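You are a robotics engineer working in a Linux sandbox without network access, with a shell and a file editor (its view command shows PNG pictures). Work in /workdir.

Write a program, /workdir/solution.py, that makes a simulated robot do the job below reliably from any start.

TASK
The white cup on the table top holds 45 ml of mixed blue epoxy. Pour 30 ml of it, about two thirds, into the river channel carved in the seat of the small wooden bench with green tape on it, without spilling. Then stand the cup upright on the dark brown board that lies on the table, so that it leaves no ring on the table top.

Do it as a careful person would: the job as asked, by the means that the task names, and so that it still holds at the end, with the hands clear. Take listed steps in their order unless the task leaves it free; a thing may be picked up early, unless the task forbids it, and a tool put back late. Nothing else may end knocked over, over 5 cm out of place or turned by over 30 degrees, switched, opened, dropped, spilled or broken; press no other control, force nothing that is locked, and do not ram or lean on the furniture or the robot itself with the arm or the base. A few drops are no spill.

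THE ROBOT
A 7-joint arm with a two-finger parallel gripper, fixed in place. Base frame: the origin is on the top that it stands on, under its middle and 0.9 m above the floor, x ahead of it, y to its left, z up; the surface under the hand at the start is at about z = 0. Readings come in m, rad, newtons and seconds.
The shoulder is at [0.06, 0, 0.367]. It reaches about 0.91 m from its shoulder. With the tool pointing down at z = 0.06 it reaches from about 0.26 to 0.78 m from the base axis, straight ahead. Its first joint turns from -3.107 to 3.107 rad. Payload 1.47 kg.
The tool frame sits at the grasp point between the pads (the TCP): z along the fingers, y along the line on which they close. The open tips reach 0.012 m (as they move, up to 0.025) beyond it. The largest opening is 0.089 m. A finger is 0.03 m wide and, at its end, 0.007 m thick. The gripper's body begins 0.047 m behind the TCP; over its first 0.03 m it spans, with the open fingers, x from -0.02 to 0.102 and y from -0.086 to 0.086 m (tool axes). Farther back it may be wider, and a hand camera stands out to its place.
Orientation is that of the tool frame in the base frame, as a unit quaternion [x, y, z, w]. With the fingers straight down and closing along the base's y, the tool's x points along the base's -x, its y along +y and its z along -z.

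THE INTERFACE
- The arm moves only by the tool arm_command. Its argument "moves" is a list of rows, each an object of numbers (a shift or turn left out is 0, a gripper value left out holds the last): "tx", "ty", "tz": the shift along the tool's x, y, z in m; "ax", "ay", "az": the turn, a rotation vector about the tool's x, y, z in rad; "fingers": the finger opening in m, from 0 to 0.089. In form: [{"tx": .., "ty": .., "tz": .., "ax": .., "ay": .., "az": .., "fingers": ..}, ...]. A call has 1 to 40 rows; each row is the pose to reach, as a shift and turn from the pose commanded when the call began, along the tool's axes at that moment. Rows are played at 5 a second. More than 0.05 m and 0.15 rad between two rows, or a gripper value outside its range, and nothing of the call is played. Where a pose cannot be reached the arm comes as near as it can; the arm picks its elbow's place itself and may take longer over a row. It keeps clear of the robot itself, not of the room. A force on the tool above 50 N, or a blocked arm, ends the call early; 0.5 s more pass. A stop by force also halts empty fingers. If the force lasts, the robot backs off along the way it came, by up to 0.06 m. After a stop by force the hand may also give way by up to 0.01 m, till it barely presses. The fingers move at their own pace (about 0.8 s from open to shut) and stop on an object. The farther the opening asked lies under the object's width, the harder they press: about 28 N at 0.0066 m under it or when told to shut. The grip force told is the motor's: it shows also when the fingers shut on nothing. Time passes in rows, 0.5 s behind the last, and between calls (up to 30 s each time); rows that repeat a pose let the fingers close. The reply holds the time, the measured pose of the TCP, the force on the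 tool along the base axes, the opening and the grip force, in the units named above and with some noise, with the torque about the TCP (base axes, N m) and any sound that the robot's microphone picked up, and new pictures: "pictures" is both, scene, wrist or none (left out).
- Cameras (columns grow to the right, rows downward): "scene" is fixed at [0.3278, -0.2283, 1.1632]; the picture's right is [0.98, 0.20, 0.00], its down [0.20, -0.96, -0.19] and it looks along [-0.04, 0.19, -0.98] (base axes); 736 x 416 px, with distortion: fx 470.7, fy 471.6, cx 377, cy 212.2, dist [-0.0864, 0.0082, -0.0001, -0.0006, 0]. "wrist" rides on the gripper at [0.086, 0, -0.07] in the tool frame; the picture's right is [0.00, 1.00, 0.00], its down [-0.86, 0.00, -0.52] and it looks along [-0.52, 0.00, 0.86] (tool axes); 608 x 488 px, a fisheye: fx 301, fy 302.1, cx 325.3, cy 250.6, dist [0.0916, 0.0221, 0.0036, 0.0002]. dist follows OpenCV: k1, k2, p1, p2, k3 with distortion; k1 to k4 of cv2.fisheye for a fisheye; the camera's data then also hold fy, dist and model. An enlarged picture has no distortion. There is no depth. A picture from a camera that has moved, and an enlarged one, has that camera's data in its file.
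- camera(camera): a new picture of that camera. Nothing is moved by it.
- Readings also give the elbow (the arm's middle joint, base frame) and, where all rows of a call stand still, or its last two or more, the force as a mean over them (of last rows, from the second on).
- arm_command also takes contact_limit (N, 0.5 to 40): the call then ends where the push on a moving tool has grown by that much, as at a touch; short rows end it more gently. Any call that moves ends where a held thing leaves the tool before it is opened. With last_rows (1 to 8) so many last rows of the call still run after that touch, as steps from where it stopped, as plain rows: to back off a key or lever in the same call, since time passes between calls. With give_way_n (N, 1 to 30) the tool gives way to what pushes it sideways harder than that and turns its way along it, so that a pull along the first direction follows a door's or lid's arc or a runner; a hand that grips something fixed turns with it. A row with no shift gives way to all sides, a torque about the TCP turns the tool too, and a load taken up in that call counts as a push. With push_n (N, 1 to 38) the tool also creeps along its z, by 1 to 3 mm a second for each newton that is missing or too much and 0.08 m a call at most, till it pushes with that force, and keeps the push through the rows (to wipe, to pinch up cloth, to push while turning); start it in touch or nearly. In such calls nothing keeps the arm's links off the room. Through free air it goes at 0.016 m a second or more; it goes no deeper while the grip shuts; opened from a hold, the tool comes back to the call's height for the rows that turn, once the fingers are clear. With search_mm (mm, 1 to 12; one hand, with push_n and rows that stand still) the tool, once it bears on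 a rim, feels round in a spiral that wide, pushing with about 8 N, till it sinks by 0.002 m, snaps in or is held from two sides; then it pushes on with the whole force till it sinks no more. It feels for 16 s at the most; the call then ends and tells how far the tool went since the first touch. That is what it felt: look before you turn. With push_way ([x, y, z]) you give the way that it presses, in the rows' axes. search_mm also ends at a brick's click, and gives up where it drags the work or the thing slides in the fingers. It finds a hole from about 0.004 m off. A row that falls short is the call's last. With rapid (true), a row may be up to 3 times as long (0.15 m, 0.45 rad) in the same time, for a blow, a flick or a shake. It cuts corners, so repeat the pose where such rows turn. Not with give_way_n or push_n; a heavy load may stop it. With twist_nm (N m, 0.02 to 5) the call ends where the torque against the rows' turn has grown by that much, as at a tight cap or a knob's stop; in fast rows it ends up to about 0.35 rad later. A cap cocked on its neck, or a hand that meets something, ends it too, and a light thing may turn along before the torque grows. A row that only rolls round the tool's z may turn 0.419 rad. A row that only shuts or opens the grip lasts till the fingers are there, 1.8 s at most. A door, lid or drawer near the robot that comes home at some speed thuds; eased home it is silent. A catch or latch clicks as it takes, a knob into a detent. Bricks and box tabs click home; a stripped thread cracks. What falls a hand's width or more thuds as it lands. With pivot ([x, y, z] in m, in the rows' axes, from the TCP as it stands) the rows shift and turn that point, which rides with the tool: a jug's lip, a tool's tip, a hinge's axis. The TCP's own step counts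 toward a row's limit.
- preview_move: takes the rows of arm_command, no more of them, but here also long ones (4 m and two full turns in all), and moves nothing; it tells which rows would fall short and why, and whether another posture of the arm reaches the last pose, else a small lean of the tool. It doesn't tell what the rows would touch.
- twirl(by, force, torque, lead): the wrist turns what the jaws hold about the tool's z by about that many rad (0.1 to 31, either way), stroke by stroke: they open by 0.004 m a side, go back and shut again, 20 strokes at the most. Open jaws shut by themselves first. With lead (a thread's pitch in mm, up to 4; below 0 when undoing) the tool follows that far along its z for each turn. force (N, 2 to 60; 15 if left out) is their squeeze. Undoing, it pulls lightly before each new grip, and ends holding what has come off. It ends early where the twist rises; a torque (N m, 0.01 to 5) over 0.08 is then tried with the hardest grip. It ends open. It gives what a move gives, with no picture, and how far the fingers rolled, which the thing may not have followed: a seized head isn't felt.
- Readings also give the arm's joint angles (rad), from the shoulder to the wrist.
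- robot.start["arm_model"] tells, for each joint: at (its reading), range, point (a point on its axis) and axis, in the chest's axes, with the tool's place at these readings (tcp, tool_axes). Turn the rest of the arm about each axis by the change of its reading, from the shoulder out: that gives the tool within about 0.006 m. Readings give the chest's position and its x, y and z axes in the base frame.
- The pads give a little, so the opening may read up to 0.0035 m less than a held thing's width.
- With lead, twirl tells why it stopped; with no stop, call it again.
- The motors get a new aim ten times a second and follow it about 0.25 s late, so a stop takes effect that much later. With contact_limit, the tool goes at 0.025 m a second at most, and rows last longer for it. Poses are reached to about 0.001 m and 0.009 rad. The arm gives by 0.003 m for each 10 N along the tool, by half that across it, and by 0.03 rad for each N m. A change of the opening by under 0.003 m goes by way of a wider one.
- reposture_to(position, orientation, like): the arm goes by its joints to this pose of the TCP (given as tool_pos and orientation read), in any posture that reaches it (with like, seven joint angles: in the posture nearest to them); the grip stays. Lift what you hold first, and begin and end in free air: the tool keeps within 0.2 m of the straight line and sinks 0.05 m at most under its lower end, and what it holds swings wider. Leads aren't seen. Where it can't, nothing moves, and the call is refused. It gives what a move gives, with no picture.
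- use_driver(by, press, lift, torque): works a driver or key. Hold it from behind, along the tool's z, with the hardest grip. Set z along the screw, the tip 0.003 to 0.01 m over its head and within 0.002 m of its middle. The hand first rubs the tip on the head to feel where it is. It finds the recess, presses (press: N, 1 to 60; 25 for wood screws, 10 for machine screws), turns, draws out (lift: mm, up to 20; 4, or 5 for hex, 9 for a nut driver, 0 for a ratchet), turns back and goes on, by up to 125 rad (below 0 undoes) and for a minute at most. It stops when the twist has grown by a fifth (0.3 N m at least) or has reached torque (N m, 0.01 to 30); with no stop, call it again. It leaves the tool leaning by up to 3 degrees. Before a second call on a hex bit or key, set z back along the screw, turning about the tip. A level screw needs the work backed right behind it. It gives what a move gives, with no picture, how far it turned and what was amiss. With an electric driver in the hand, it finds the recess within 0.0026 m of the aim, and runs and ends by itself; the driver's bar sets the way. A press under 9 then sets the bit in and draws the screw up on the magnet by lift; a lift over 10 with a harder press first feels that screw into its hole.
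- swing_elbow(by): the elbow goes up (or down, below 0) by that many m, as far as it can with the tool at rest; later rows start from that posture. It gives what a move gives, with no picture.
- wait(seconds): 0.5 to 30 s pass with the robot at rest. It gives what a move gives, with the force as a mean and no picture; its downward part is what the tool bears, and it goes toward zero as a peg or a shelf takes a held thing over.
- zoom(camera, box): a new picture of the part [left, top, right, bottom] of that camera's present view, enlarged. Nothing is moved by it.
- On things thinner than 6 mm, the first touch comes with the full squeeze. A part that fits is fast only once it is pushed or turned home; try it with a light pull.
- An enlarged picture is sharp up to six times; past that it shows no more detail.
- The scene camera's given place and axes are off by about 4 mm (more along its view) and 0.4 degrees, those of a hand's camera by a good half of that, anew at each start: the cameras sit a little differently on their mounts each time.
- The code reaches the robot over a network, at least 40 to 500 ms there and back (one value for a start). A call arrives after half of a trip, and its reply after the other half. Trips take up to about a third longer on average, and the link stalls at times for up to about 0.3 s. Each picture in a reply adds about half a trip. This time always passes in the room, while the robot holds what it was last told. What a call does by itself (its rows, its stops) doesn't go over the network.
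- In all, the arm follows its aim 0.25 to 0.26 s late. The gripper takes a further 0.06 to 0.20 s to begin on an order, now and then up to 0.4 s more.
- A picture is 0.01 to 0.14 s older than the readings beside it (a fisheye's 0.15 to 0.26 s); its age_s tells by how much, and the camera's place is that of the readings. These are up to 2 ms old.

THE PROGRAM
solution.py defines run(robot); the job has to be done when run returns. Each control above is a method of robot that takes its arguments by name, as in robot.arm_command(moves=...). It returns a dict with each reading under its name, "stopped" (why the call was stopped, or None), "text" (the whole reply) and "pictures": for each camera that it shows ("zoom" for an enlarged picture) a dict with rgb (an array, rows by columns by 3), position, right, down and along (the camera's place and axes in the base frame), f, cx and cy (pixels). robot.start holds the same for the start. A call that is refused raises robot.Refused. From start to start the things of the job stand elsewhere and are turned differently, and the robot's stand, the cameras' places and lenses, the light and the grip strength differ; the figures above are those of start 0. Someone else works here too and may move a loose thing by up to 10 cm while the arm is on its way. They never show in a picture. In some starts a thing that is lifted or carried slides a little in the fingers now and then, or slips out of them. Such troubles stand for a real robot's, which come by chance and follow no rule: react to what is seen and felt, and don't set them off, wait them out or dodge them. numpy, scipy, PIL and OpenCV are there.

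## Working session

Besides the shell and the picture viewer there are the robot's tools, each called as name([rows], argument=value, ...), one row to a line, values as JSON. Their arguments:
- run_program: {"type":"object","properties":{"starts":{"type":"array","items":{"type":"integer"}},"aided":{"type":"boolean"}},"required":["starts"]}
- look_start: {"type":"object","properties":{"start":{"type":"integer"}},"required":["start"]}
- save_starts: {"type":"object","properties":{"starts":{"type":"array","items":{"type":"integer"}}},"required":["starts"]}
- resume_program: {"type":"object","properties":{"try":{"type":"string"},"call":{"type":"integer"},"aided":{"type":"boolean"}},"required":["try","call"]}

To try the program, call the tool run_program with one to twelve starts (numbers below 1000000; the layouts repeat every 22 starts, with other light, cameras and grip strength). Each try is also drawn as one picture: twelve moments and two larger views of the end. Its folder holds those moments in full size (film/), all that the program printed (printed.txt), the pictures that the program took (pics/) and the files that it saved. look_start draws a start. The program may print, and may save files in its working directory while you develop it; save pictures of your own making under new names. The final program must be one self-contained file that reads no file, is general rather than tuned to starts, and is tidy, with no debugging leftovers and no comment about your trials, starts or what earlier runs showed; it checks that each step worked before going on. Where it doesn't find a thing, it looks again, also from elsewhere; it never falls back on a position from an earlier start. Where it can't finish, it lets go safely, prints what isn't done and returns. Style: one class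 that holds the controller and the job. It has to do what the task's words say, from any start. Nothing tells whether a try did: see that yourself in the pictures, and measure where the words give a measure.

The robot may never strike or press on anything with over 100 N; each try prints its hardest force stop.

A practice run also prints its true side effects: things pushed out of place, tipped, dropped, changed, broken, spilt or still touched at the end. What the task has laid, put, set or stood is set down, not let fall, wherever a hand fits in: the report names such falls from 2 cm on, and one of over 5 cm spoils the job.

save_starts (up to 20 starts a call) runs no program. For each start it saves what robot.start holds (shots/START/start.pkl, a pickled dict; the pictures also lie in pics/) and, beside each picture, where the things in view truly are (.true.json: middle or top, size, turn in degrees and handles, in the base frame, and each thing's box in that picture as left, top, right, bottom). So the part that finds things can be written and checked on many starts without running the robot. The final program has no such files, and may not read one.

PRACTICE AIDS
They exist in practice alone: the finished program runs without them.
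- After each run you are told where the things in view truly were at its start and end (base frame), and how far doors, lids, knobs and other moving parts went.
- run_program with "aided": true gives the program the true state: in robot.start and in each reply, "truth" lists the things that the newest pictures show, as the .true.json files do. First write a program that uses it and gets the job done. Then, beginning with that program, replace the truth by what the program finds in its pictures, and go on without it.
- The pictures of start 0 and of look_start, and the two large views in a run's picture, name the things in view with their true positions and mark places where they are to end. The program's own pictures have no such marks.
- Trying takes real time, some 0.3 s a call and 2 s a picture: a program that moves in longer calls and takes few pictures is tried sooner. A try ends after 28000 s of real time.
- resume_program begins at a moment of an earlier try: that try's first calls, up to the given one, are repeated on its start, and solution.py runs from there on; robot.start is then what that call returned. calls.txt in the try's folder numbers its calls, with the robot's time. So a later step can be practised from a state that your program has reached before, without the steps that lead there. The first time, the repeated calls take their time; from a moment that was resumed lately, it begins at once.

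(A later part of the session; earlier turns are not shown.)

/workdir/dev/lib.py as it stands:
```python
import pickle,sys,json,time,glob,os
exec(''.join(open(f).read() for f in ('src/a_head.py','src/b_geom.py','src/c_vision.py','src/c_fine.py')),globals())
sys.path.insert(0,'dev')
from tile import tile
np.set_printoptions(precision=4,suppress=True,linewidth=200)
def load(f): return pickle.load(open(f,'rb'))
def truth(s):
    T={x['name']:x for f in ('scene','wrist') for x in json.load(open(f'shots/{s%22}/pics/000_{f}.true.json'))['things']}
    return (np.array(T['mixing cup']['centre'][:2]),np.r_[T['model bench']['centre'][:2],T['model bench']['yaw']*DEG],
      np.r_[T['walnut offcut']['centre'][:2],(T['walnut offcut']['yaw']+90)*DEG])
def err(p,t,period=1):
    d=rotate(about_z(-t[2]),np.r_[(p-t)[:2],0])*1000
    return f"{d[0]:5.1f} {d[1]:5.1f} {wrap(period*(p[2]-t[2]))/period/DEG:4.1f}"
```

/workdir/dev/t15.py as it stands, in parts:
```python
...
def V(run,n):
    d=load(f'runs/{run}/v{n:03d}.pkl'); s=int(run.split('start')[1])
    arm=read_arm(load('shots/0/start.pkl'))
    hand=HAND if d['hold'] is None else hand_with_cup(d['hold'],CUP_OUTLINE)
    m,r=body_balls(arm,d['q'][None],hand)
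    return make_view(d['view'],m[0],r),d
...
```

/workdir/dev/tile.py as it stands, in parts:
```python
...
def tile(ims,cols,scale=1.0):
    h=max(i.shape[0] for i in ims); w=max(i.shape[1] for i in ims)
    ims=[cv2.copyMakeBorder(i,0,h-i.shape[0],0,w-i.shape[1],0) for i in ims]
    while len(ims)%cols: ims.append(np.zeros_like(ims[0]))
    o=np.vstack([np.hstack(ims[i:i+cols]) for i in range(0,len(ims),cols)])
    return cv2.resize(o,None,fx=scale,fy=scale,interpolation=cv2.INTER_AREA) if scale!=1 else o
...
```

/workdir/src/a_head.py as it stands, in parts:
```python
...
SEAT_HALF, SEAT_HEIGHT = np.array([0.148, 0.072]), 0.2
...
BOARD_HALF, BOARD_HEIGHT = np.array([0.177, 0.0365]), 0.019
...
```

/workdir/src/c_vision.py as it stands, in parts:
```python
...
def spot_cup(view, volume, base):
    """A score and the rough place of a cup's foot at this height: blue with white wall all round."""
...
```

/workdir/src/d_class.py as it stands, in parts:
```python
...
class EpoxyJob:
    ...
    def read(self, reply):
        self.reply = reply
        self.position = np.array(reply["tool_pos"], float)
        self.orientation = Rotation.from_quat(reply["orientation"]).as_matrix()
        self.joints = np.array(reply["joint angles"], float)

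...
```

```bash
cd /workdir && for s in 10 12 14 1; do echo "== $s"; grep -v "look_round" runs/018_start$s/say.txt | sed -E 's/hold \[[^]]*\]//; s/dq \[[^]]*\]//; s/ up \[[^]]*\]//' | cut -c1-170 | head -42; done
```

```text
== 10
[  3   22.6] above total 1.35 cost 0.35 pitch 28 facing -87  | gap 0.0888 f 0.1 | cup [5.1 2.7 0. ] bench -0.1 -1.5 0.0 board 2.7 -0.7 -0.2
[  8   33.7] centre_cup | gap 0.0888 f 0.1 | cup [ 0.7 -1.9 -0. ] bench -3.1 -3.5 0.2 board 3.2 -0.4 -0.4
[ 11   39.9] gauge 45.74 bias 0.00  | gap 0.0888 f 0.0 | held [0.1 0.5 0. ] tilt 0.0/0 bench -3.1 -3.5 0.2 board 3.2 -0.4 -0.4
[ 13   45.8] grip 0.0720 | gap 0.0749 f 7.3 | cup [0.1 1.5 0. ] bench -3.1 -3.5 0.2 board 3.2 -0.4 -0.4
[ 15   45.8] gauge 46.09 bias 0.00  | gap 0.0749 f 7.3 | held [0.8 2.1 0. ] tilt 0.0/0 bench -3.1 -3.5 0.2 board 3.2 -0.4 -0.4
[ 21   53.0] gauge 47.36 bias 0.00  | gap 0.0745 f 6.0 | held [-0.6  2.2 -0. ] tilt 0.6/0 bench -3.1 -3.5 0.2 board 3.2 -0.4 -0.4
[ 24   72.4] over cost 0.77 share 0.52 side 0  | gap 0.0745 f 6.1 | held [ 1.9  0.4 -1. ] tilt 0.3/0 bench -3.7 -5.2 -0.7 board 3.2 -0.4 -0.4
[ 27   81.2] gauge 47.77 bias 0.00  | gap 0.0745 f 6.6 | held [ 2.1  1.3 -0.6] tilt 0.3/0 bench -3.7 -5.2 -0.7 board 3.2 -0.4 -0.4
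[ 27   81.2] VOLUME 45.0 | gap 0.0745 f 6.6 | held [ 2.1  1.3 -0.6] tilt 0.3/0 bench -3.7 -5.2 -0.7 board 3.2 -0.4 -0.4
[ 29   86.8] still True [-0.  -0.2] | gap 0.0745 f 5.9 | held [0.9 1.4 1.6] tilt 45.2/45 bench -3.7 -5.2 -0.7 board 3.2 -0.4 -0.4
[ 29   86.8] aim | gap 0.0745 f 5.9 | held [0.9 1.4 1.6] tilt 45.2/45 bench 0.4 -0.7 -0.5 board 3.2 -0.4 -0.4
[ 32   93.0] still True [-0.4 -0.4] | gap 0.0745 f 5.8 | held [0.8 1.5 2.1] tilt 63.9/64 bench 0.4 -0.7 -0.5 board 3.2 -0.4 -0.4
[ 34  105.9] tilt 76.0 | gap 0.0745 f 6.6 | held [0.5 1.5 2.4] tilt 76.0/76 bench 0.4 -0.7 -0.5 board 3.2 -0.4 -0.4
[ 36  108.7] still True [ 0.3 -0. ] | gap 0.0745 f 6.1 | held [0.4 1.4 2.4] tilt 76.0/76 bench 0.4 -0.7 -0.5 board 3.2 -0.4 -0.4
[ 37  113.1] tilt 78.0 | gap 0.0745 f 6.2 | held [0.4 0.5 3. ] tilt 78.0/78 bench 0.4 -0.7 -0.5 board 3.2 -0.4 -0.4
[ 44  134.2] gauge 17.67 bias 2.77  | gap 0.0745 f 5.0 | held [ 2.2  2.1 -0.2] tilt 0.4/1 bench 0.4 -0.7 -0.5 board 3.2 -0.4 -0.4
[ 44  134.2] VOLUME 14.9 | gap 0.0745 f 5.0 | held [ 2.2  2.1 -0.2] tilt 0.4/1 bench 0.4 -0.7 -0.5 board 3.2 -0.4 -0.4
[ 48  146.9] grip 0.0689 | gap 0.0715 f 7.9 | held [ 3.6  2.5 -4.9] tilt 0.2/2 bench 0.4 -0.7 -0.5 board 3.2 -0.4 -0.4
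[ 52  154.6] grip 0.0658 | gap 0.0688 f 8.6 | held [ 4.2  2.7 -8.4] tilt 0.4/4 bench 0.4 -0.7 -0.5 board 3.2 -0.4 -0.4
[ 54  154.6] gauge 19.92 bias 2.77  | gap 0.0688 f 8.6 | held [ 2.4  1.3 -0.9] tilt 6.0/4 bench 0.4 -0.7 -0.5 board 3.2 -0.4 -0.4
[ 54  154.6] check_board wrist | gap 0.0688 f 8.6 | held [ 2.4  1.3 -0.9] tilt 6.0/4 bench 0.4 -0.7 -0.5 board 0.2 0.1 -0.4
[ 57  159.4] gauge 18.09 bias 2.77  | gap 0.0688 f 7.9 | held [ 3.2  1.3 -0.2] tilt 2.2/2 bench 0.4 -0.7 -0.5 board 0.2 0.1 -0.4
[ 57  159.4] check_board wrist | gap 0.0688 f 7.9 | held [ 3.2  1.3 -0.2] tilt 2.2/2 bench 0.4 -0.7 -0.5 board 0.2 0.6 -0.4
[ 73  654.8] set_down [0.3715 0.0957 0.019 ] | gap 0.0688 f 7.7 | held [ 3.5  1.4 -1.5] tilt 2.0/2 bench 0.4 -0.7 -0.5 board 0.2 0.6 -0.4
[ 76  662.0] grip 0.0890 | gap 0.089 f 0.2 | held [ 3.1  1.9 -0.9] tilt 0.2/0 bench 0.4 -0.7 -0.5 board 0.2 0.6 -0.4
[ 77  665.0] down | gap 0.089 f 0.0 | cup [217.1 -66.5 -19. ] bench 0.4 -0.7 -0.5 board 0.2 0.6 -0.4
[ 95 1160.9] grip 0.0890 | gap 0.089 f 0.2 | cup [217.1 -66.5 -19. ] bench 0.4 -0.7 -0.5 board 0.2 0.6 -0.4
[ 97 1166.0] recovered | gap 0.089 f 0.0 | cup [217.1 -66.5 -19. ] bench 0.4 -0.7 -0.5 board 0.2 0.6 -0.4
[100 1193.5] above total 1.33 cost 0.37 pitch 45 facing 167  | gap 0.089 f 0.0 | cup [-12.9  -5.1  -0. ] bench -3.3 -3.9 -0.1 board 2.2 -1.6 -0.0
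[105 1205.6] centre_cup | gap 0.089 f 0.1 | cup [-0.8  0.4 -0. ] bench -3.7 -3.7 -0.5 board 2.2 -2.1 -0.0
[108 1211.7] gauge 17.31 bias 2.77  | gap 0.089 f 0.1 | held [-0.6  0.7  0. ] tilt 0.0/0 bench -3.7 -3.7 -0.5 board 2.2 -2.1 -0.0
[110 1218.1] grip 0.0720 | gap 0.0751 f 6.6 | cup [0.4 0.7 0. ] bench -3.7 -3.7 -0.5 board 2.2 -2.1 -0.0
[112 1218.1] gauge 15.59 bias 2.77  | gap 0.0751 f 6.6 | held [1.1 0.4 0. ] tilt 0.0/0 bench -3.7 -3.7 -0.5 board 2.2 -2.1 -0.0
[114 1225.9] grip 0.0689 | gap 0.0717 f 9.0 | held [0.8 0.4 0.9] tilt 0.1/0 bench -3.7 -3.7 -0.5 board 2.2 -2.1 -0.0
[123 1239.8] gauge 17.07 bias 2.77  | gap 0.0717 f 8.9 | held [ 0.4  0.1 -1.9] tilt 1.7/0 bench -3.7 -3.7 -0.5 board 2.2 -2.1 -0.0
[123 1239.8] check_board wrist | gap 0.0717 f 8.9 | held [ 0.4  0.1 -1.9] tilt 1.7/0 bench -3.7 -3.7 -0.5 board 0.7 -0.1 -0.2
[126 1244.9] gauge 13.72 bias 2.77  | gap 0.0717 f 8.4 | held [ 0.4 -0.2  0. ] tilt 2.0/2 bench -3.7 -3.7 -0.5 board 0.7 -0.1 -0.2
[126 1244.9] check_board wrist | gap 0.0717 f 8.4 | held [ 0.4 -0.2  0. ] tilt 2.0/2 bench -3.7 -3.7 -0.5 board 0.7 -0.6 -0.2
[142 1740.9] set_down [0.3703 0.0954 0.019 ] | gap 0.0717 f 8.0 | held [ 0.3 -0.2  0.2] tilt 2.0/1 bench -3.7 -3.7 -0.5 board 0.7 -0.6 -0.2
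[145 1748.0] grip 0.0890 | gap 0.0887 f 0.1 | held [ 0.2 -0.2  0.2] tilt 0.0/0 bench -3.7 -3.7 -0.5 board 0.7 -0.6 -0.2
[146 1751.0] down | gap 0.0887 f 0.0 | cup [-1.6 -1.3  0. ] bench -3.7 -3.7 -0.5 board 0.7 -0.6 -0.2
[164 2244.1] centre_cup | gap 0.0887 f 0.1 | cup [-0.5  0.2 -0. ] bench -3.7 -3.7 -0.5 board 0.7 -0.6 -0.2
== 12
[  3   15.9] above total 1.55 cost 0.24 pitch 45 facing -168  | gap 0.0888 f 0.0 | cup [-0.4 -0.9  0. ] bench 2.5 4.7 -0.5 board 0.6 1.2 -0.5
[  8   27.1] centre_cup | gap 0.0888 f 0.0 | cup [ 0.6  0.3 -0. ] bench 3.1 2.7 -0.5 board 0.7 1.0 -0.5
[ 11   32.9] gauge 46.35 bias 0.00  | gap 0.0888 f 0.1 | held [ 1.4 -0.  -0. ] tilt 0.0/0 bench 3.1 2.7 -0.5 board 0.7 1.0 -0.5
[ 13   38.2] grip 0.0720 | gap 0.0743 f 7.5 | cup [ 2.4 -0.  -0. ] bench 3.1 2.7 -0.5 board 0.7 1.0 -0.5
[ 15   38.2] gauge 46.04 bias 0.00  | gap 0.0743 f 7.5 | held [1.6 0.5 0. ] tilt 0.0/0 bench 3.1 2.7 -0.5 board 0.7 1.0 -0.5
[ 21   44.9] gauge 47.01 bias 0.00  | gap 0.074 f 6.9 | held [ 1.5 -0.  -0.6] tilt 0.2/0 bench 2.6 3.2 -0.3 board 0.7 1.0 -0.5
[ 23   58.7] grip 0.0689 | gap 0.0705 f 5.2 | held [1.3 9.7 1.7] tilt 0.4/12 bench 2.6 3.2 -0.3 board 0.7 1.0 -0.5
[ 25   58.7] over cost 0.95 share 0.44 side -44  | gap 0.0705 f 5.2 | held [1.3 9.7 1.7] tilt 0.4/12 bench 4.2 2.1 -0.4 board 0.7 1.0 -0.5
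[ 28   66.9] gauge 49.82 bias 0.00  | gap 0.0705 f 5.7 | held [1.6 3.2 0.3] tilt 11.2/12 bench 4.2 2.1 -0.4 board 0.7 1.0 -0.5
[ 32   74.5] gauge 48.13 bias 0.00  | gap 0.0705 f 5.0 | held [ 1.6  2.8 -1.3] tilt 0.4/1 bench 4.2 2.1 -0.4 board 0.7 1.0 -0.5
[ 32   74.5] VOLUME 45.0 | gap 0.0705 f 5.0 | held [ 1.6  2.8 -1.3] tilt 0.4/1 bench 4.2 2.1 -0.4 board 0.7 1.0 -0.5
[ 34   81.0] still True [ 0.  -0.3] | gap 0.0705 f 5.7 | held [1.  2.7 1.7] tilt 45.0/46 bench 4.2 2.1 -0.4 board 0.7 1.0 -0.5
[ 34   81.0] aim | gap 0.0705 f 5.7 | held [1.  2.7 1.7] tilt 45.0/46 bench -0.3 0.1 0.6 board 0.7 1.0 -0.5
[ 37   85.9] still True [ 0.  -0.5] | gap 0.0705 f 5.6 | held [-0.1  1.6  2.5] tilt 64.0/65 bench -0.3 0.1 0.6 board 0.7 1.0 -0.5
[ 39   99.1] tilt 76.0 | gap 0.0705 f 5.7 | held [0.2 1.6 2.8] tilt 76.1/77 bench -0.3 0.1 0.6 board 0.7 1.0 -0.5
[ 41  101.8] still True [ 0.4 -0.7] | gap 0.0705 f 5.4 | held [0.2 1.5 1.9] tilt 76.1/77 bench -0.3 0.1 0.6 board 0.7 1.0 -0.5
[ 42  107.2] tilt 78.0 | gap 0.0705 f 5.4 | held [0.2 1.8 2.7] tilt 78.3/79 bench -0.3 0.1 0.6 board 0.7 1.0 -0.5
[ 49  127.8] gauge 12.29 bias 3.13  | gap 0.0705 f 5.9 | held [ 1.   3.  -0.7] tilt 0.3/2 bench -0.3 0.1 0.6 board 0.7 1.0 -0.5
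[ 49  127.8] VOLUME 9.2 | gap 0.0705 f 5.9 | held [ 1.   3.  -0.7] tilt 0.3/2 bench -0.3 0.1 0.6 board 0.7 1.0 -0.5
[ 53  141.9] grip 0.0658 | gap 0.0682 f 6.9 | held [4.7 2.3 0.8] tilt 0.2/3 bench -0.3 0.1 0.6 board 3.2 0.6 -0.5
[ 58  147.8] gauge 11.53 bias 3.13  | gap 0.0682 f 6.3 | held [ 3.4  1.  -1.1] tilt 2.1/3 bench -0.3 0.1 0.6 board 3.2 0.6 -0.5
[ 58  147.8] check_board wrist | gap 0.0682 f 6.3 | held [ 3.4  1.  -1.1] tilt 2.1/3 bench -0.3 0.1 0.6 board -0.3 -1.9 0.1
[ 61  151.6] gauge 13.53 bias 3.13  | gap 0.0682 f 6.5 | held [ 2.6  0.6 -0.9] tilt 0.3/1 bench -0.3 0.1 0.6 board -0.3 -1.9 0.1
[ 61  151.6] check_board wrist | gap 0.0682 f 6.5 | held [ 2.6  0.6 -0.9] tilt 0.3/1 bench -0.3 0.1 0.6 board 0.7 -1.9 0.1
[ 77  645.3] set_down [ 0.1837 -0.6043  0.019 ] | gap 0.068 f 6.1 | held [ 3.5  2.2 -1.5] tilt 0.3/2 bench -0.3 0.1 0.6 board 0.7 -1.9 0.1
[ 80  652.4] grip 0.0890 | gap 0.0886 f 0.0 | held [ 2.4  0.9 -0.3] tilt 0.2/0 bench -0.3 0.1 0.6 board 0.7 -1.9 0.1
[ 81  655.3] down | gap 0.0886 f 0.1 | cup [120.4 138.  -19. ] bench -0.3 0.1 0.6 board 0.7 -1.9 0.1
[ 99 1149.4] grip 0.0890 | gap 0.0886 f 0.1 | cup [120.4 138.  -19. ] bench -0.3 0.1 0.6 board 0.7 -1.9 0.1
[101 1155.0] recovered | gap 0.0886 f 0.2 | cup [120.4 138.  -19. ] bench -0.3 0.1 0.6 board 0.7 -1.9 0.1
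[104 1170.0] above total 1.45 cost 0.18 pitch 45 facing -155  | gap 0.0886 f 0.1 | cup [-8.  -6.4 -0. ] bench 1.1 1.2 -0.3 board 1.7 0.3 -0.1
[109 1182.3] centre_cup | gap 0.0886 f 0.0 | cup [0.7 0.3 0. ] bench 1.1 2.7 -0.3 board 0.7 -0.7 0.1
[112 1188.2] gauge 15.51 bias 3.13  | gap 0.0886 f 0.0 | held [1.6 0.6 0. ] tilt 0.0/0 bench 1.1 2.7 -0.3 board 0.7 -0.7 0.1
[114 1193.7] grip 0.0720 | gap 0.0745 f 6.8 | cup [1.6 1.6 0. ] bench 1.1 2.7 -0.3 board 0.7 -0.7 0.1
[116 1193.7] gauge 15.42 bias 3.13  | gap 0.0745 f 6.8 | held [1.7 0.5 0. ] tilt 0.0/0 bench 1.1 2.7 -0.3 board 0.3 -1.6 0.1
[126 1212.2] gauge 15.17 bias 3.13  | gap 0.0745 f 6.1 | held [ 1.6  1.3 -0.6] tilt 0.1/0 bench 1.1 2.7 -0.3 board 0.3 -1.6 0.1
[126 1212.2] check_board wrist | gap 0.0745 f 6.1 | held [ 1.6  1.3 -0.6] tilt 0.1/0 bench 1.1 2.7 -0.3 board 0.3 -2.1 0.1
[129 1215.4] gauge 15.29 bias 3.13  | gap 0.0745 f 6.0 | held [ 1.4  1.1 -0.7] tilt 0.4/0 bench 1.1 2.7 -0.3 board 0.3 -2.1 0.1
[129 1215.4] check_board wrist | gap 0.0745 f 6.0 | held [ 1.4  1.1 -0.7] tilt 0.4/0 bench 1.1 2.7 -0.3 board 0.8 -1.6 -0.1
[145 1708.8] set_down [ 0.1824 -0.6042  0.019 ] | gap 0.0741 f 5.4 | held [ 1.4  0.4 -0.9] tilt 0.3/1 bench 1.1 2.7 -0.3 board 0.8 -1.6 -0.1
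[148 1715.4] grip 0.0890 | gap 0.0889 f 0.0 | held [ 1.6 -0.1 -0.5] tilt 0.1/0 bench 1.1 2.7 -0.3 board 0.8 -1.6 -0.1
[149 1718.4] down | gap 0.0889 f 0.1 | cup [ 1.6 -1.4  0. ] bench 1.1 2.7 -0.3 board 0.8 -1.6 -0.1
[167 2209.9] centre_cup | gap 0.0889 f 0.2 | cup [0.4 0.3 0. ] bench 1.1 2.7 -0.3 board 0.8 -1.6 -0.1
== 14
[  3   19.3] above total 1.12 cost 0.21 pitch 45 facing -99  | gap 0.0888 f 0.2 | cup [ 2.6 18.6  0. ] bench -0.7 -1.2 0.7 board -1.8 0.4 -0.4
[  8   29.5] centre_cup | gap 0.0888 f 0.1 | cup [-0.1  2.2 -0. ] bench -0.7 -1.2 0.7 board -2.8 -0.0 -0.2
[ 11   34.7] gauge 46.44 bias 0.00  | gap 0.0888 f 0.0 | held [ 0.3  2.  -0. ] tilt 0.0/0 bench -0.7 -1.2 0.7 board -2.8 -0.0 -0.2
[ 13   39.5] grip 0.0720 | gap 0.0742 f 8.6 | cup [ 0.3  2.  -0. ] bench -0.7 -1.2 0.7 board -2.8 -0.0 -0.2
[ 15   39.5] gauge 45.77 bias 0.00  | gap 0.0742 f 8.6 | held [ 0.2  1.7 -0. ] tilt 0.0/0 bench -0.7 -1.2 0.7 board -2.8 -0.0 -0.2
[ 21   45.6] gauge 46.41 bias 0.00  | gap 0.074 f 7.4 | held [ 0.3  1.6 -0.6] tilt 0.4/0 bench -0.7 -1.2 0.7 board -2.8 -0.0 -0.2
[ 24   61.6] over cost 0.76 share 0.52 side 0  | gap 0.0736 f 6.8 | held [ 0.3  2.7 -1.5] tilt 0.3/2 bench -1.2 -1.2 0.7 board -2.8 -0.0 -0.2
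[ 27   73.5] gauge 45.64 bias 0.00  | gap 0.0736 f 6.8 | held [ 0.7  2.4 -0.1] tilt 1.8/2 bench -1.2 -1.2 0.7 board -2.8 -0.0 -0.2
[ 31   80.7] gauge 46.91 bias 0.00  | gap 0.0736 f 7.2 | held [1.4 2.4 0.1] tilt 0.3/0 bench -1.2 -1.2 0.7 board -2.8 -0.0 -0.2
[ 31   80.7] VOLUME 45.0 | gap 0.0736 f 7.2 | held [1.4 2.4 0.1] tilt 0.3/0 bench -1.2 -1.2 0.7 board -2.8 -0.0 -0.2
[ 33   86.3] still False [2.  0.6] | gap 0.0736 f 4.7 | held [0.9 5.4 0.7] tilt 44.7/44 bench -1.2 -1.2 0.7 board -2.8 -0.0 -0.2
[ 37   94.3] gauge 48.27 bias 1.91  | gap 0.0736 f 4.6 | held [ 0.6  2.  -0.2] tilt 1.4/2 bench -1.2 -1.2 0.7 board -2.8 -0.0 -0.2
[ 37   94.3] VOLUME 46.4 | gap 0.0736 f 4.6 | held [ 0.6  2.  -0.2] tilt 1.4/2 bench -1.2 -1.2 0.7 board -2.8 -0.0 -0.2
[ 39   99.2] still True [0.3 0.4] | gap 0.0736 f 4.5 | held [0.8 2.3 1.2] tilt 44.9/45 bench -1.2 -1.2 0.7 board -2.8 -0.0 -0.2
[ 39   99.2] aim | gap 0.0736 f 4.5 | held [0.8 2.3 1.2] tilt 44.9/45 bench 2.8 0.4 0.5 board -2.8 -0.0 -0.2
[ 42  104.0] still True [0.2 0.1] | gap 0.0736 f 4.9 | held [0.6 1.6 1.6] tilt 63.9/64 bench 2.8 0.4 0.5 board -2.8 -0.0 -0.2
[ 44  116.1] tilt 76.0 | gap 0.0736 f 4.9 | held [0.  1.1 1.9] tilt 75.7/75 bench 2.8 0.4 0.5 board -2.8 -0.0 -0.2
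[ 46  118.7] still True [0.2 0.3] | gap 0.0736 f 4.8 | held [-0.   1.2  1.9] tilt 75.6/75 bench 2.8 0.4 0.5 board -2.8 -0.0 -0.2
[ 47  122.8] tilt 78.0 | gap 0.0736 f 3.9 | held [0.6 0.9 2.4] tilt 78.0/78 bench 2.8 0.4 0.5 board -2.8 -0.0 -0.2
[ 54  142.7] gauge 17.24 bias 1.91  | gap 0.0736 f 4.7 | held [ 0.9  2.  -1.1] tilt 0.6/1 bench 2.8 0.4 0.5 board -2.8 -0.0 -0.2
[ 54  142.7] VOLUME 15.3 | gap 0.0736 f 4.7 | held [ 0.9  2.  -1.1] tilt 0.6/1 bench 2.8 0.4 0.5 board -2.8 -0.0 -0.2
[ 58  157.1] grip 0.0689 | gap 0.0707 f 7.5 | held [ 1.8  5.1 -1.8] tilt 0.3/3 bench 2.8 0.4 0.5 board -1.3 0.4 -0.2
[ 63  163.8] gauge 17.68 bias 1.91  | gap 0.0703 f 6.6 | held [ 1.   2.4 -1.1] tilt 3.4/4 bench 2.8 0.4 0.5 board -1.8 0.4 -0.4
[ 63  163.8] check_board wrist | gap 0.0703 f 6.6 | held [ 1.   2.4 -1.1] tilt 3.4/4 bench 2.8 0.4 0.5 board 0.7 -1.6 -0.4
[ 66  168.0] gauge 17.69 bias 1.91  | gap 0.0703 f 7.0 | held [ 0.1  2.8 -0.8] tilt 0.2/0 bench 2.8 0.4 0.5 board 0.7 -1.6 -0.4
[ 66  168.0] check_board wrist | gap 0.0703 f 7.0 | held [ 0.1  2.8 -0.8] tilt 0.2/0 bench 2.8 0.4 0.5 board 0.7 -2.1 -0.8
[ 82  658.8] set_down [0.292  0.3212 0.019 ] | gap 0.0703 f 6.1 | held [ 1.   2.7 -1.6] tilt 0.1/0 bench 2.8 0.4 0.5 board 0.7 -2.1 -0.8
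[ 85  665.3] grip 0.0890 | gap 0.089 f 0.1 | held [ 0.8  2.3 -0.9] tilt 0.2/0 bench 2.8 0.4 0.5 board 0.7 -2.1 0.2
[ 86  668.1] down | gap 0.089 f 0.1 | cup [ 174.3 -290.   -19. ] bench 2.8 0.4 0.5 board 0.7 -2.1 0.2
[104 1157.1] centre_cup | gap 0.089 f 0.1 | cup [0.4 1.8 0. ] bench 2.8 0.4 0.5 board 0.7 -2.1 0.2
[105 1157.1] check_board wrist | gap 0.089 f 0.1 | cup [0.4 1.8 0. ] bench 2.8 0.4 0.5 board 0.2 -2.1 0.4
[106 1161.0] end | gap 0.089 f 0.1 | cup [0.4 1.8 0. ] bench 2.8 0.4 0.5 board 0.2 -2.1 0.4
== 1
[  3   20.5] above total 2.35 cost 1.30 pitch 37 facing -158  | gap 0.0888 f 0.1 | cup [ 0.4 -5.   0. ] bench 1.3 2.8 0.2 board 1.8 0.5 0.0
[  8   31.1] centre_cup | gap 0.0888 f 0.1 | cup [ 1.7  0.2 -0. ] bench 1.8 4.3 0.2 board 1.8 0.5 0.0
[ 11   36.3] gauge 45.39 bias 0.00  | gap 0.0888 f 0.1 | held [ 3.3  1.3 -0. ] tilt 0.0/0 bench 1.8 4.3 0.2 board 1.8 0.5 0.0
[ 13   40.9] grip 0.0720 | gap 0.0745 f 6.9 | cup [ 4.3  1.3 -0. ] bench 1.8 4.3 0.2 board 1.8 0.5 0.0
[ 15   40.9] gauge 44.73 bias 0.00  | gap 0.0745 f 6.9 | held [ 3.1  1.9 -0. ] tilt 0.0/0 bench 1.8 4.3 0.2 board 1.8 0.5 0.0
[ 21   47.0] gauge 47.02 bias 0.00  | gap 0.0745 f 5.9 | held [3.5 1.4 0.4] tilt 0.5/0 bench 1.8 4.3 0.2 board 1.8 0.5 0.0
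[ 24   60.0] over cost 0.75 share 0.44 side 0  | gap 0.0745 f 6.1 | held [ 1.8  2.8 -0.8] tilt 0.2/1 bench 1.8 4.3 0.2 board 1.8 0.5 0.0
[ 27   67.5] gauge 48.04 bias 0.00  | gap 0.0745 f 5.9 | held [ 2.   3.1 -0.2] tilt 0.1/1 bench 1.8 4.3 0.2 board 1.8 0.5 0.0
[ 27   67.5] VOLUME 45.0 | gap 0.0745 f 5.9 | held [ 2.   3.1 -0.2] tilt 0.1/1 bench 1.8 4.3 0.2 board 1.8 0.5 0.0
[ 29   72.0] still True [-0.1 -0.3] | gap 0.0745 f 5.5 | held [1.2 2.1 2.2] tilt 45.0/44 bench 1.8 4.3 0.2 board 1.8 0.5 0.0
[ 29   72.0] aim | gap 0.0745 f 5.5 | held [1.2 2.1 2.2] tilt 45.0/44 bench 1.3 -0.2 -1.1 board 1.8 0.5 0.0
[ 32   76.5] still True [-0.1  0. ] | gap 0.0745 f 6.0 | held [0.7 1.9 3.4] tilt 64.0/63 bench 1.3 -0.2 -1.1 board 1.8 0.5 0.0
[ 34   90.0] tilt 76.0 | gap 0.0745 f 5.4 | held [0.8 0.8 3.8] tilt 76.1/75 bench 1.3 -0.2 -1.1 board 1.8 0.5 0.0
[ 36   92.6] still True [-0.3 -0.3] | gap 0.0745 f 5.8 | held [0.8 0.8 3.8] tilt 76.1/75 bench 1.3 -0.2 -1.1 board 1.8 0.5 0.0
[ 37   96.0] tilt 78.0 | gap 0.0745 f 5.5 | held [0.2 1.  3.2] tilt 78.1/77 bench 1.3 -0.2 -1.1 board 1.8 0.5 0.0
[ 44  116.0] gauge 19.74 bias 3.04  | gap 0.0745 f 6.3 | held [ 1.8  3.  -0.5] tilt 0.6/1 bench 1.3 -0.2 -1.1 board 1.8 0.5 0.0
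[ 44  116.0] VOLUME 16.7 | gap 0.0745 f 6.3 | held [ 1.8  3.  -0.5] tilt 0.6/1 bench 1.3 -0.2 -1.1 board 1.8 0.5 0.0
[ 52  135.6] gauge 20.26 bias 3.04  | gap 0.0745 f 5.9 | held [-3.5  0.3 -0.1] tilt 0.2/1 bench 1.3 -0.2 -1.1 board 1.3 0.6 0.0
[ 52  135.6] check_board wrist | gap 0.0745 f 5.9 | held [-3.5  0.3 -0.1] tilt 0.2/1 bench 1.3 -0.2 -1.1 board -0.7 -1.4 0.0
[ 55  139.8] gauge 20.42 bias 3.04  | gap 0.0745 f 6.2 | held [-3.7  0.7  0.2] tilt 0.2/1 bench 1.3 -0.2 -1.1 board -0.7 -1.4 0.0
[ 55  139.8] check_board wrist | gap 0.0745 f 6.2 | held [-3.7  0.7  0.2] tilt 0.2/1 bench 1.3 -0.2 -1.1 board -0.2 -1.4 -0.2
[ 71  630.7] set_down [0.5566 0.2231 0.019 ] | gap 0.0745 f 5.8 | held [-3.7  0.5  0.4] tilt 0.2/1 bench 1.3 -0.2 -1.1 board -0.2 -1.4 -0.2
[ 74  637.2] grip 0.0890 | gap 0.0886 f 0.1 | held [-2.7  0.2  0.4] tilt 0.5/0 bench 1.3 -0.2 -1.1 board -0.2 -1.4 -0.2
[ 75  640.0] down | gap 0.0886 f 0.1 | cup [-200.7 -177.7  -19. ] bench 1.3 -0.2 -1.1 board -0.2 -1.4 -0.2
[ 93 1129.5] centre_cup | gap 0.0886 f 0.0 | cup [-0.9 -0.9  0. ] bench 1.3 -0.2 -1.1 board -0.2 -1.4 -0.2
[ 94 1129.5] check_board wrist | gap 0.0886 f 0.0 | cup [-0.9 -0.9  0. ] bench 1.3 -0.2 -1.1 board -0.7 -1.9 0.0
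[ 95 1133.2] end | gap 0.0886 f 0.1 | cup [-0.9 -0.9  0. ] bench 1.3 -0.2 -1.1 board -0.7 -1.9 0.0
```

```bash
cd /workdir && cat > dev/t20.py <<'E'
exec(open('dev/t15.py').read().split("if __name__")[0])
ims=[]
for run,n in (('018_start10',94),('018_start12',98),('018_start14',103),('018_start10',163),('018_start1',92),('018_start6',93)):
    v,d=V(run,n); print(run,d['camera'],d['box'],d['volume'],d['truth']['mixing cup']['centre'],[spot_cup(v,d['volume'],b) for b in (0,BOARD_HEIGHT,SEAT_HEIGHT)])
    im=(v['rgb'][:,:,::-1]*(0.6+0.4*v['clear'][...,None])).astype(np.uint8); ims.append(cv2.resize(im,(608,488)))
cv2.imwrite('out/a.png',tile(ims,3,1))
E
python3 dev/t20.py
```

```text
018_start10 wrist None 14.90036738414673 [0.369, 0.094, 0.066] [(0.45, None), (0.45, None), (0.45, None)]
018_start12 wrist None 9.158960433678118 [0.181, -0.606, 0.066] [(0.45, None), (0.45, None), (0.45, None)]
018_start14 wrist None 15.331192839077698 [0.291, 0.319, 0.066] [(np.float32(0.97284955), array([0.2897, 0.3083, 0.    ])), (np.float32(0.914466), array([0.2894, 0.3129, 0.019 ])), (0.45, None)]
018_start10 wrist None 14.90036738414673 [0.37, 0.096, 0.066] [(np.float32(0.95010024), array([0.362 , 0.1012, 0.    ])), (np.float32(0.94770384), array([0.3669, 0.0982, 0.019 ])), (0.45, None)]
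018_start1 wrist None 16.703420486953817 [0.559, 0.222, 0.066] [(np.float32(0.9890494), array([ 0.5693,  0.2127, -0.    ])), (np.float32(0.87138116), array([0.5644, 0.2151, 0.019 ])), (0.45, None)]
018_start6 wrist None 14.667161843811364 [0.83, 0.248, 0.066] [(np.float32(0.9252552), array([ 0.839 ,  0.2606, -0.    ])), (np.float32(0.6717295), array([0.8289, 0.2578, 0.019 ])), (0.45, None)]
```

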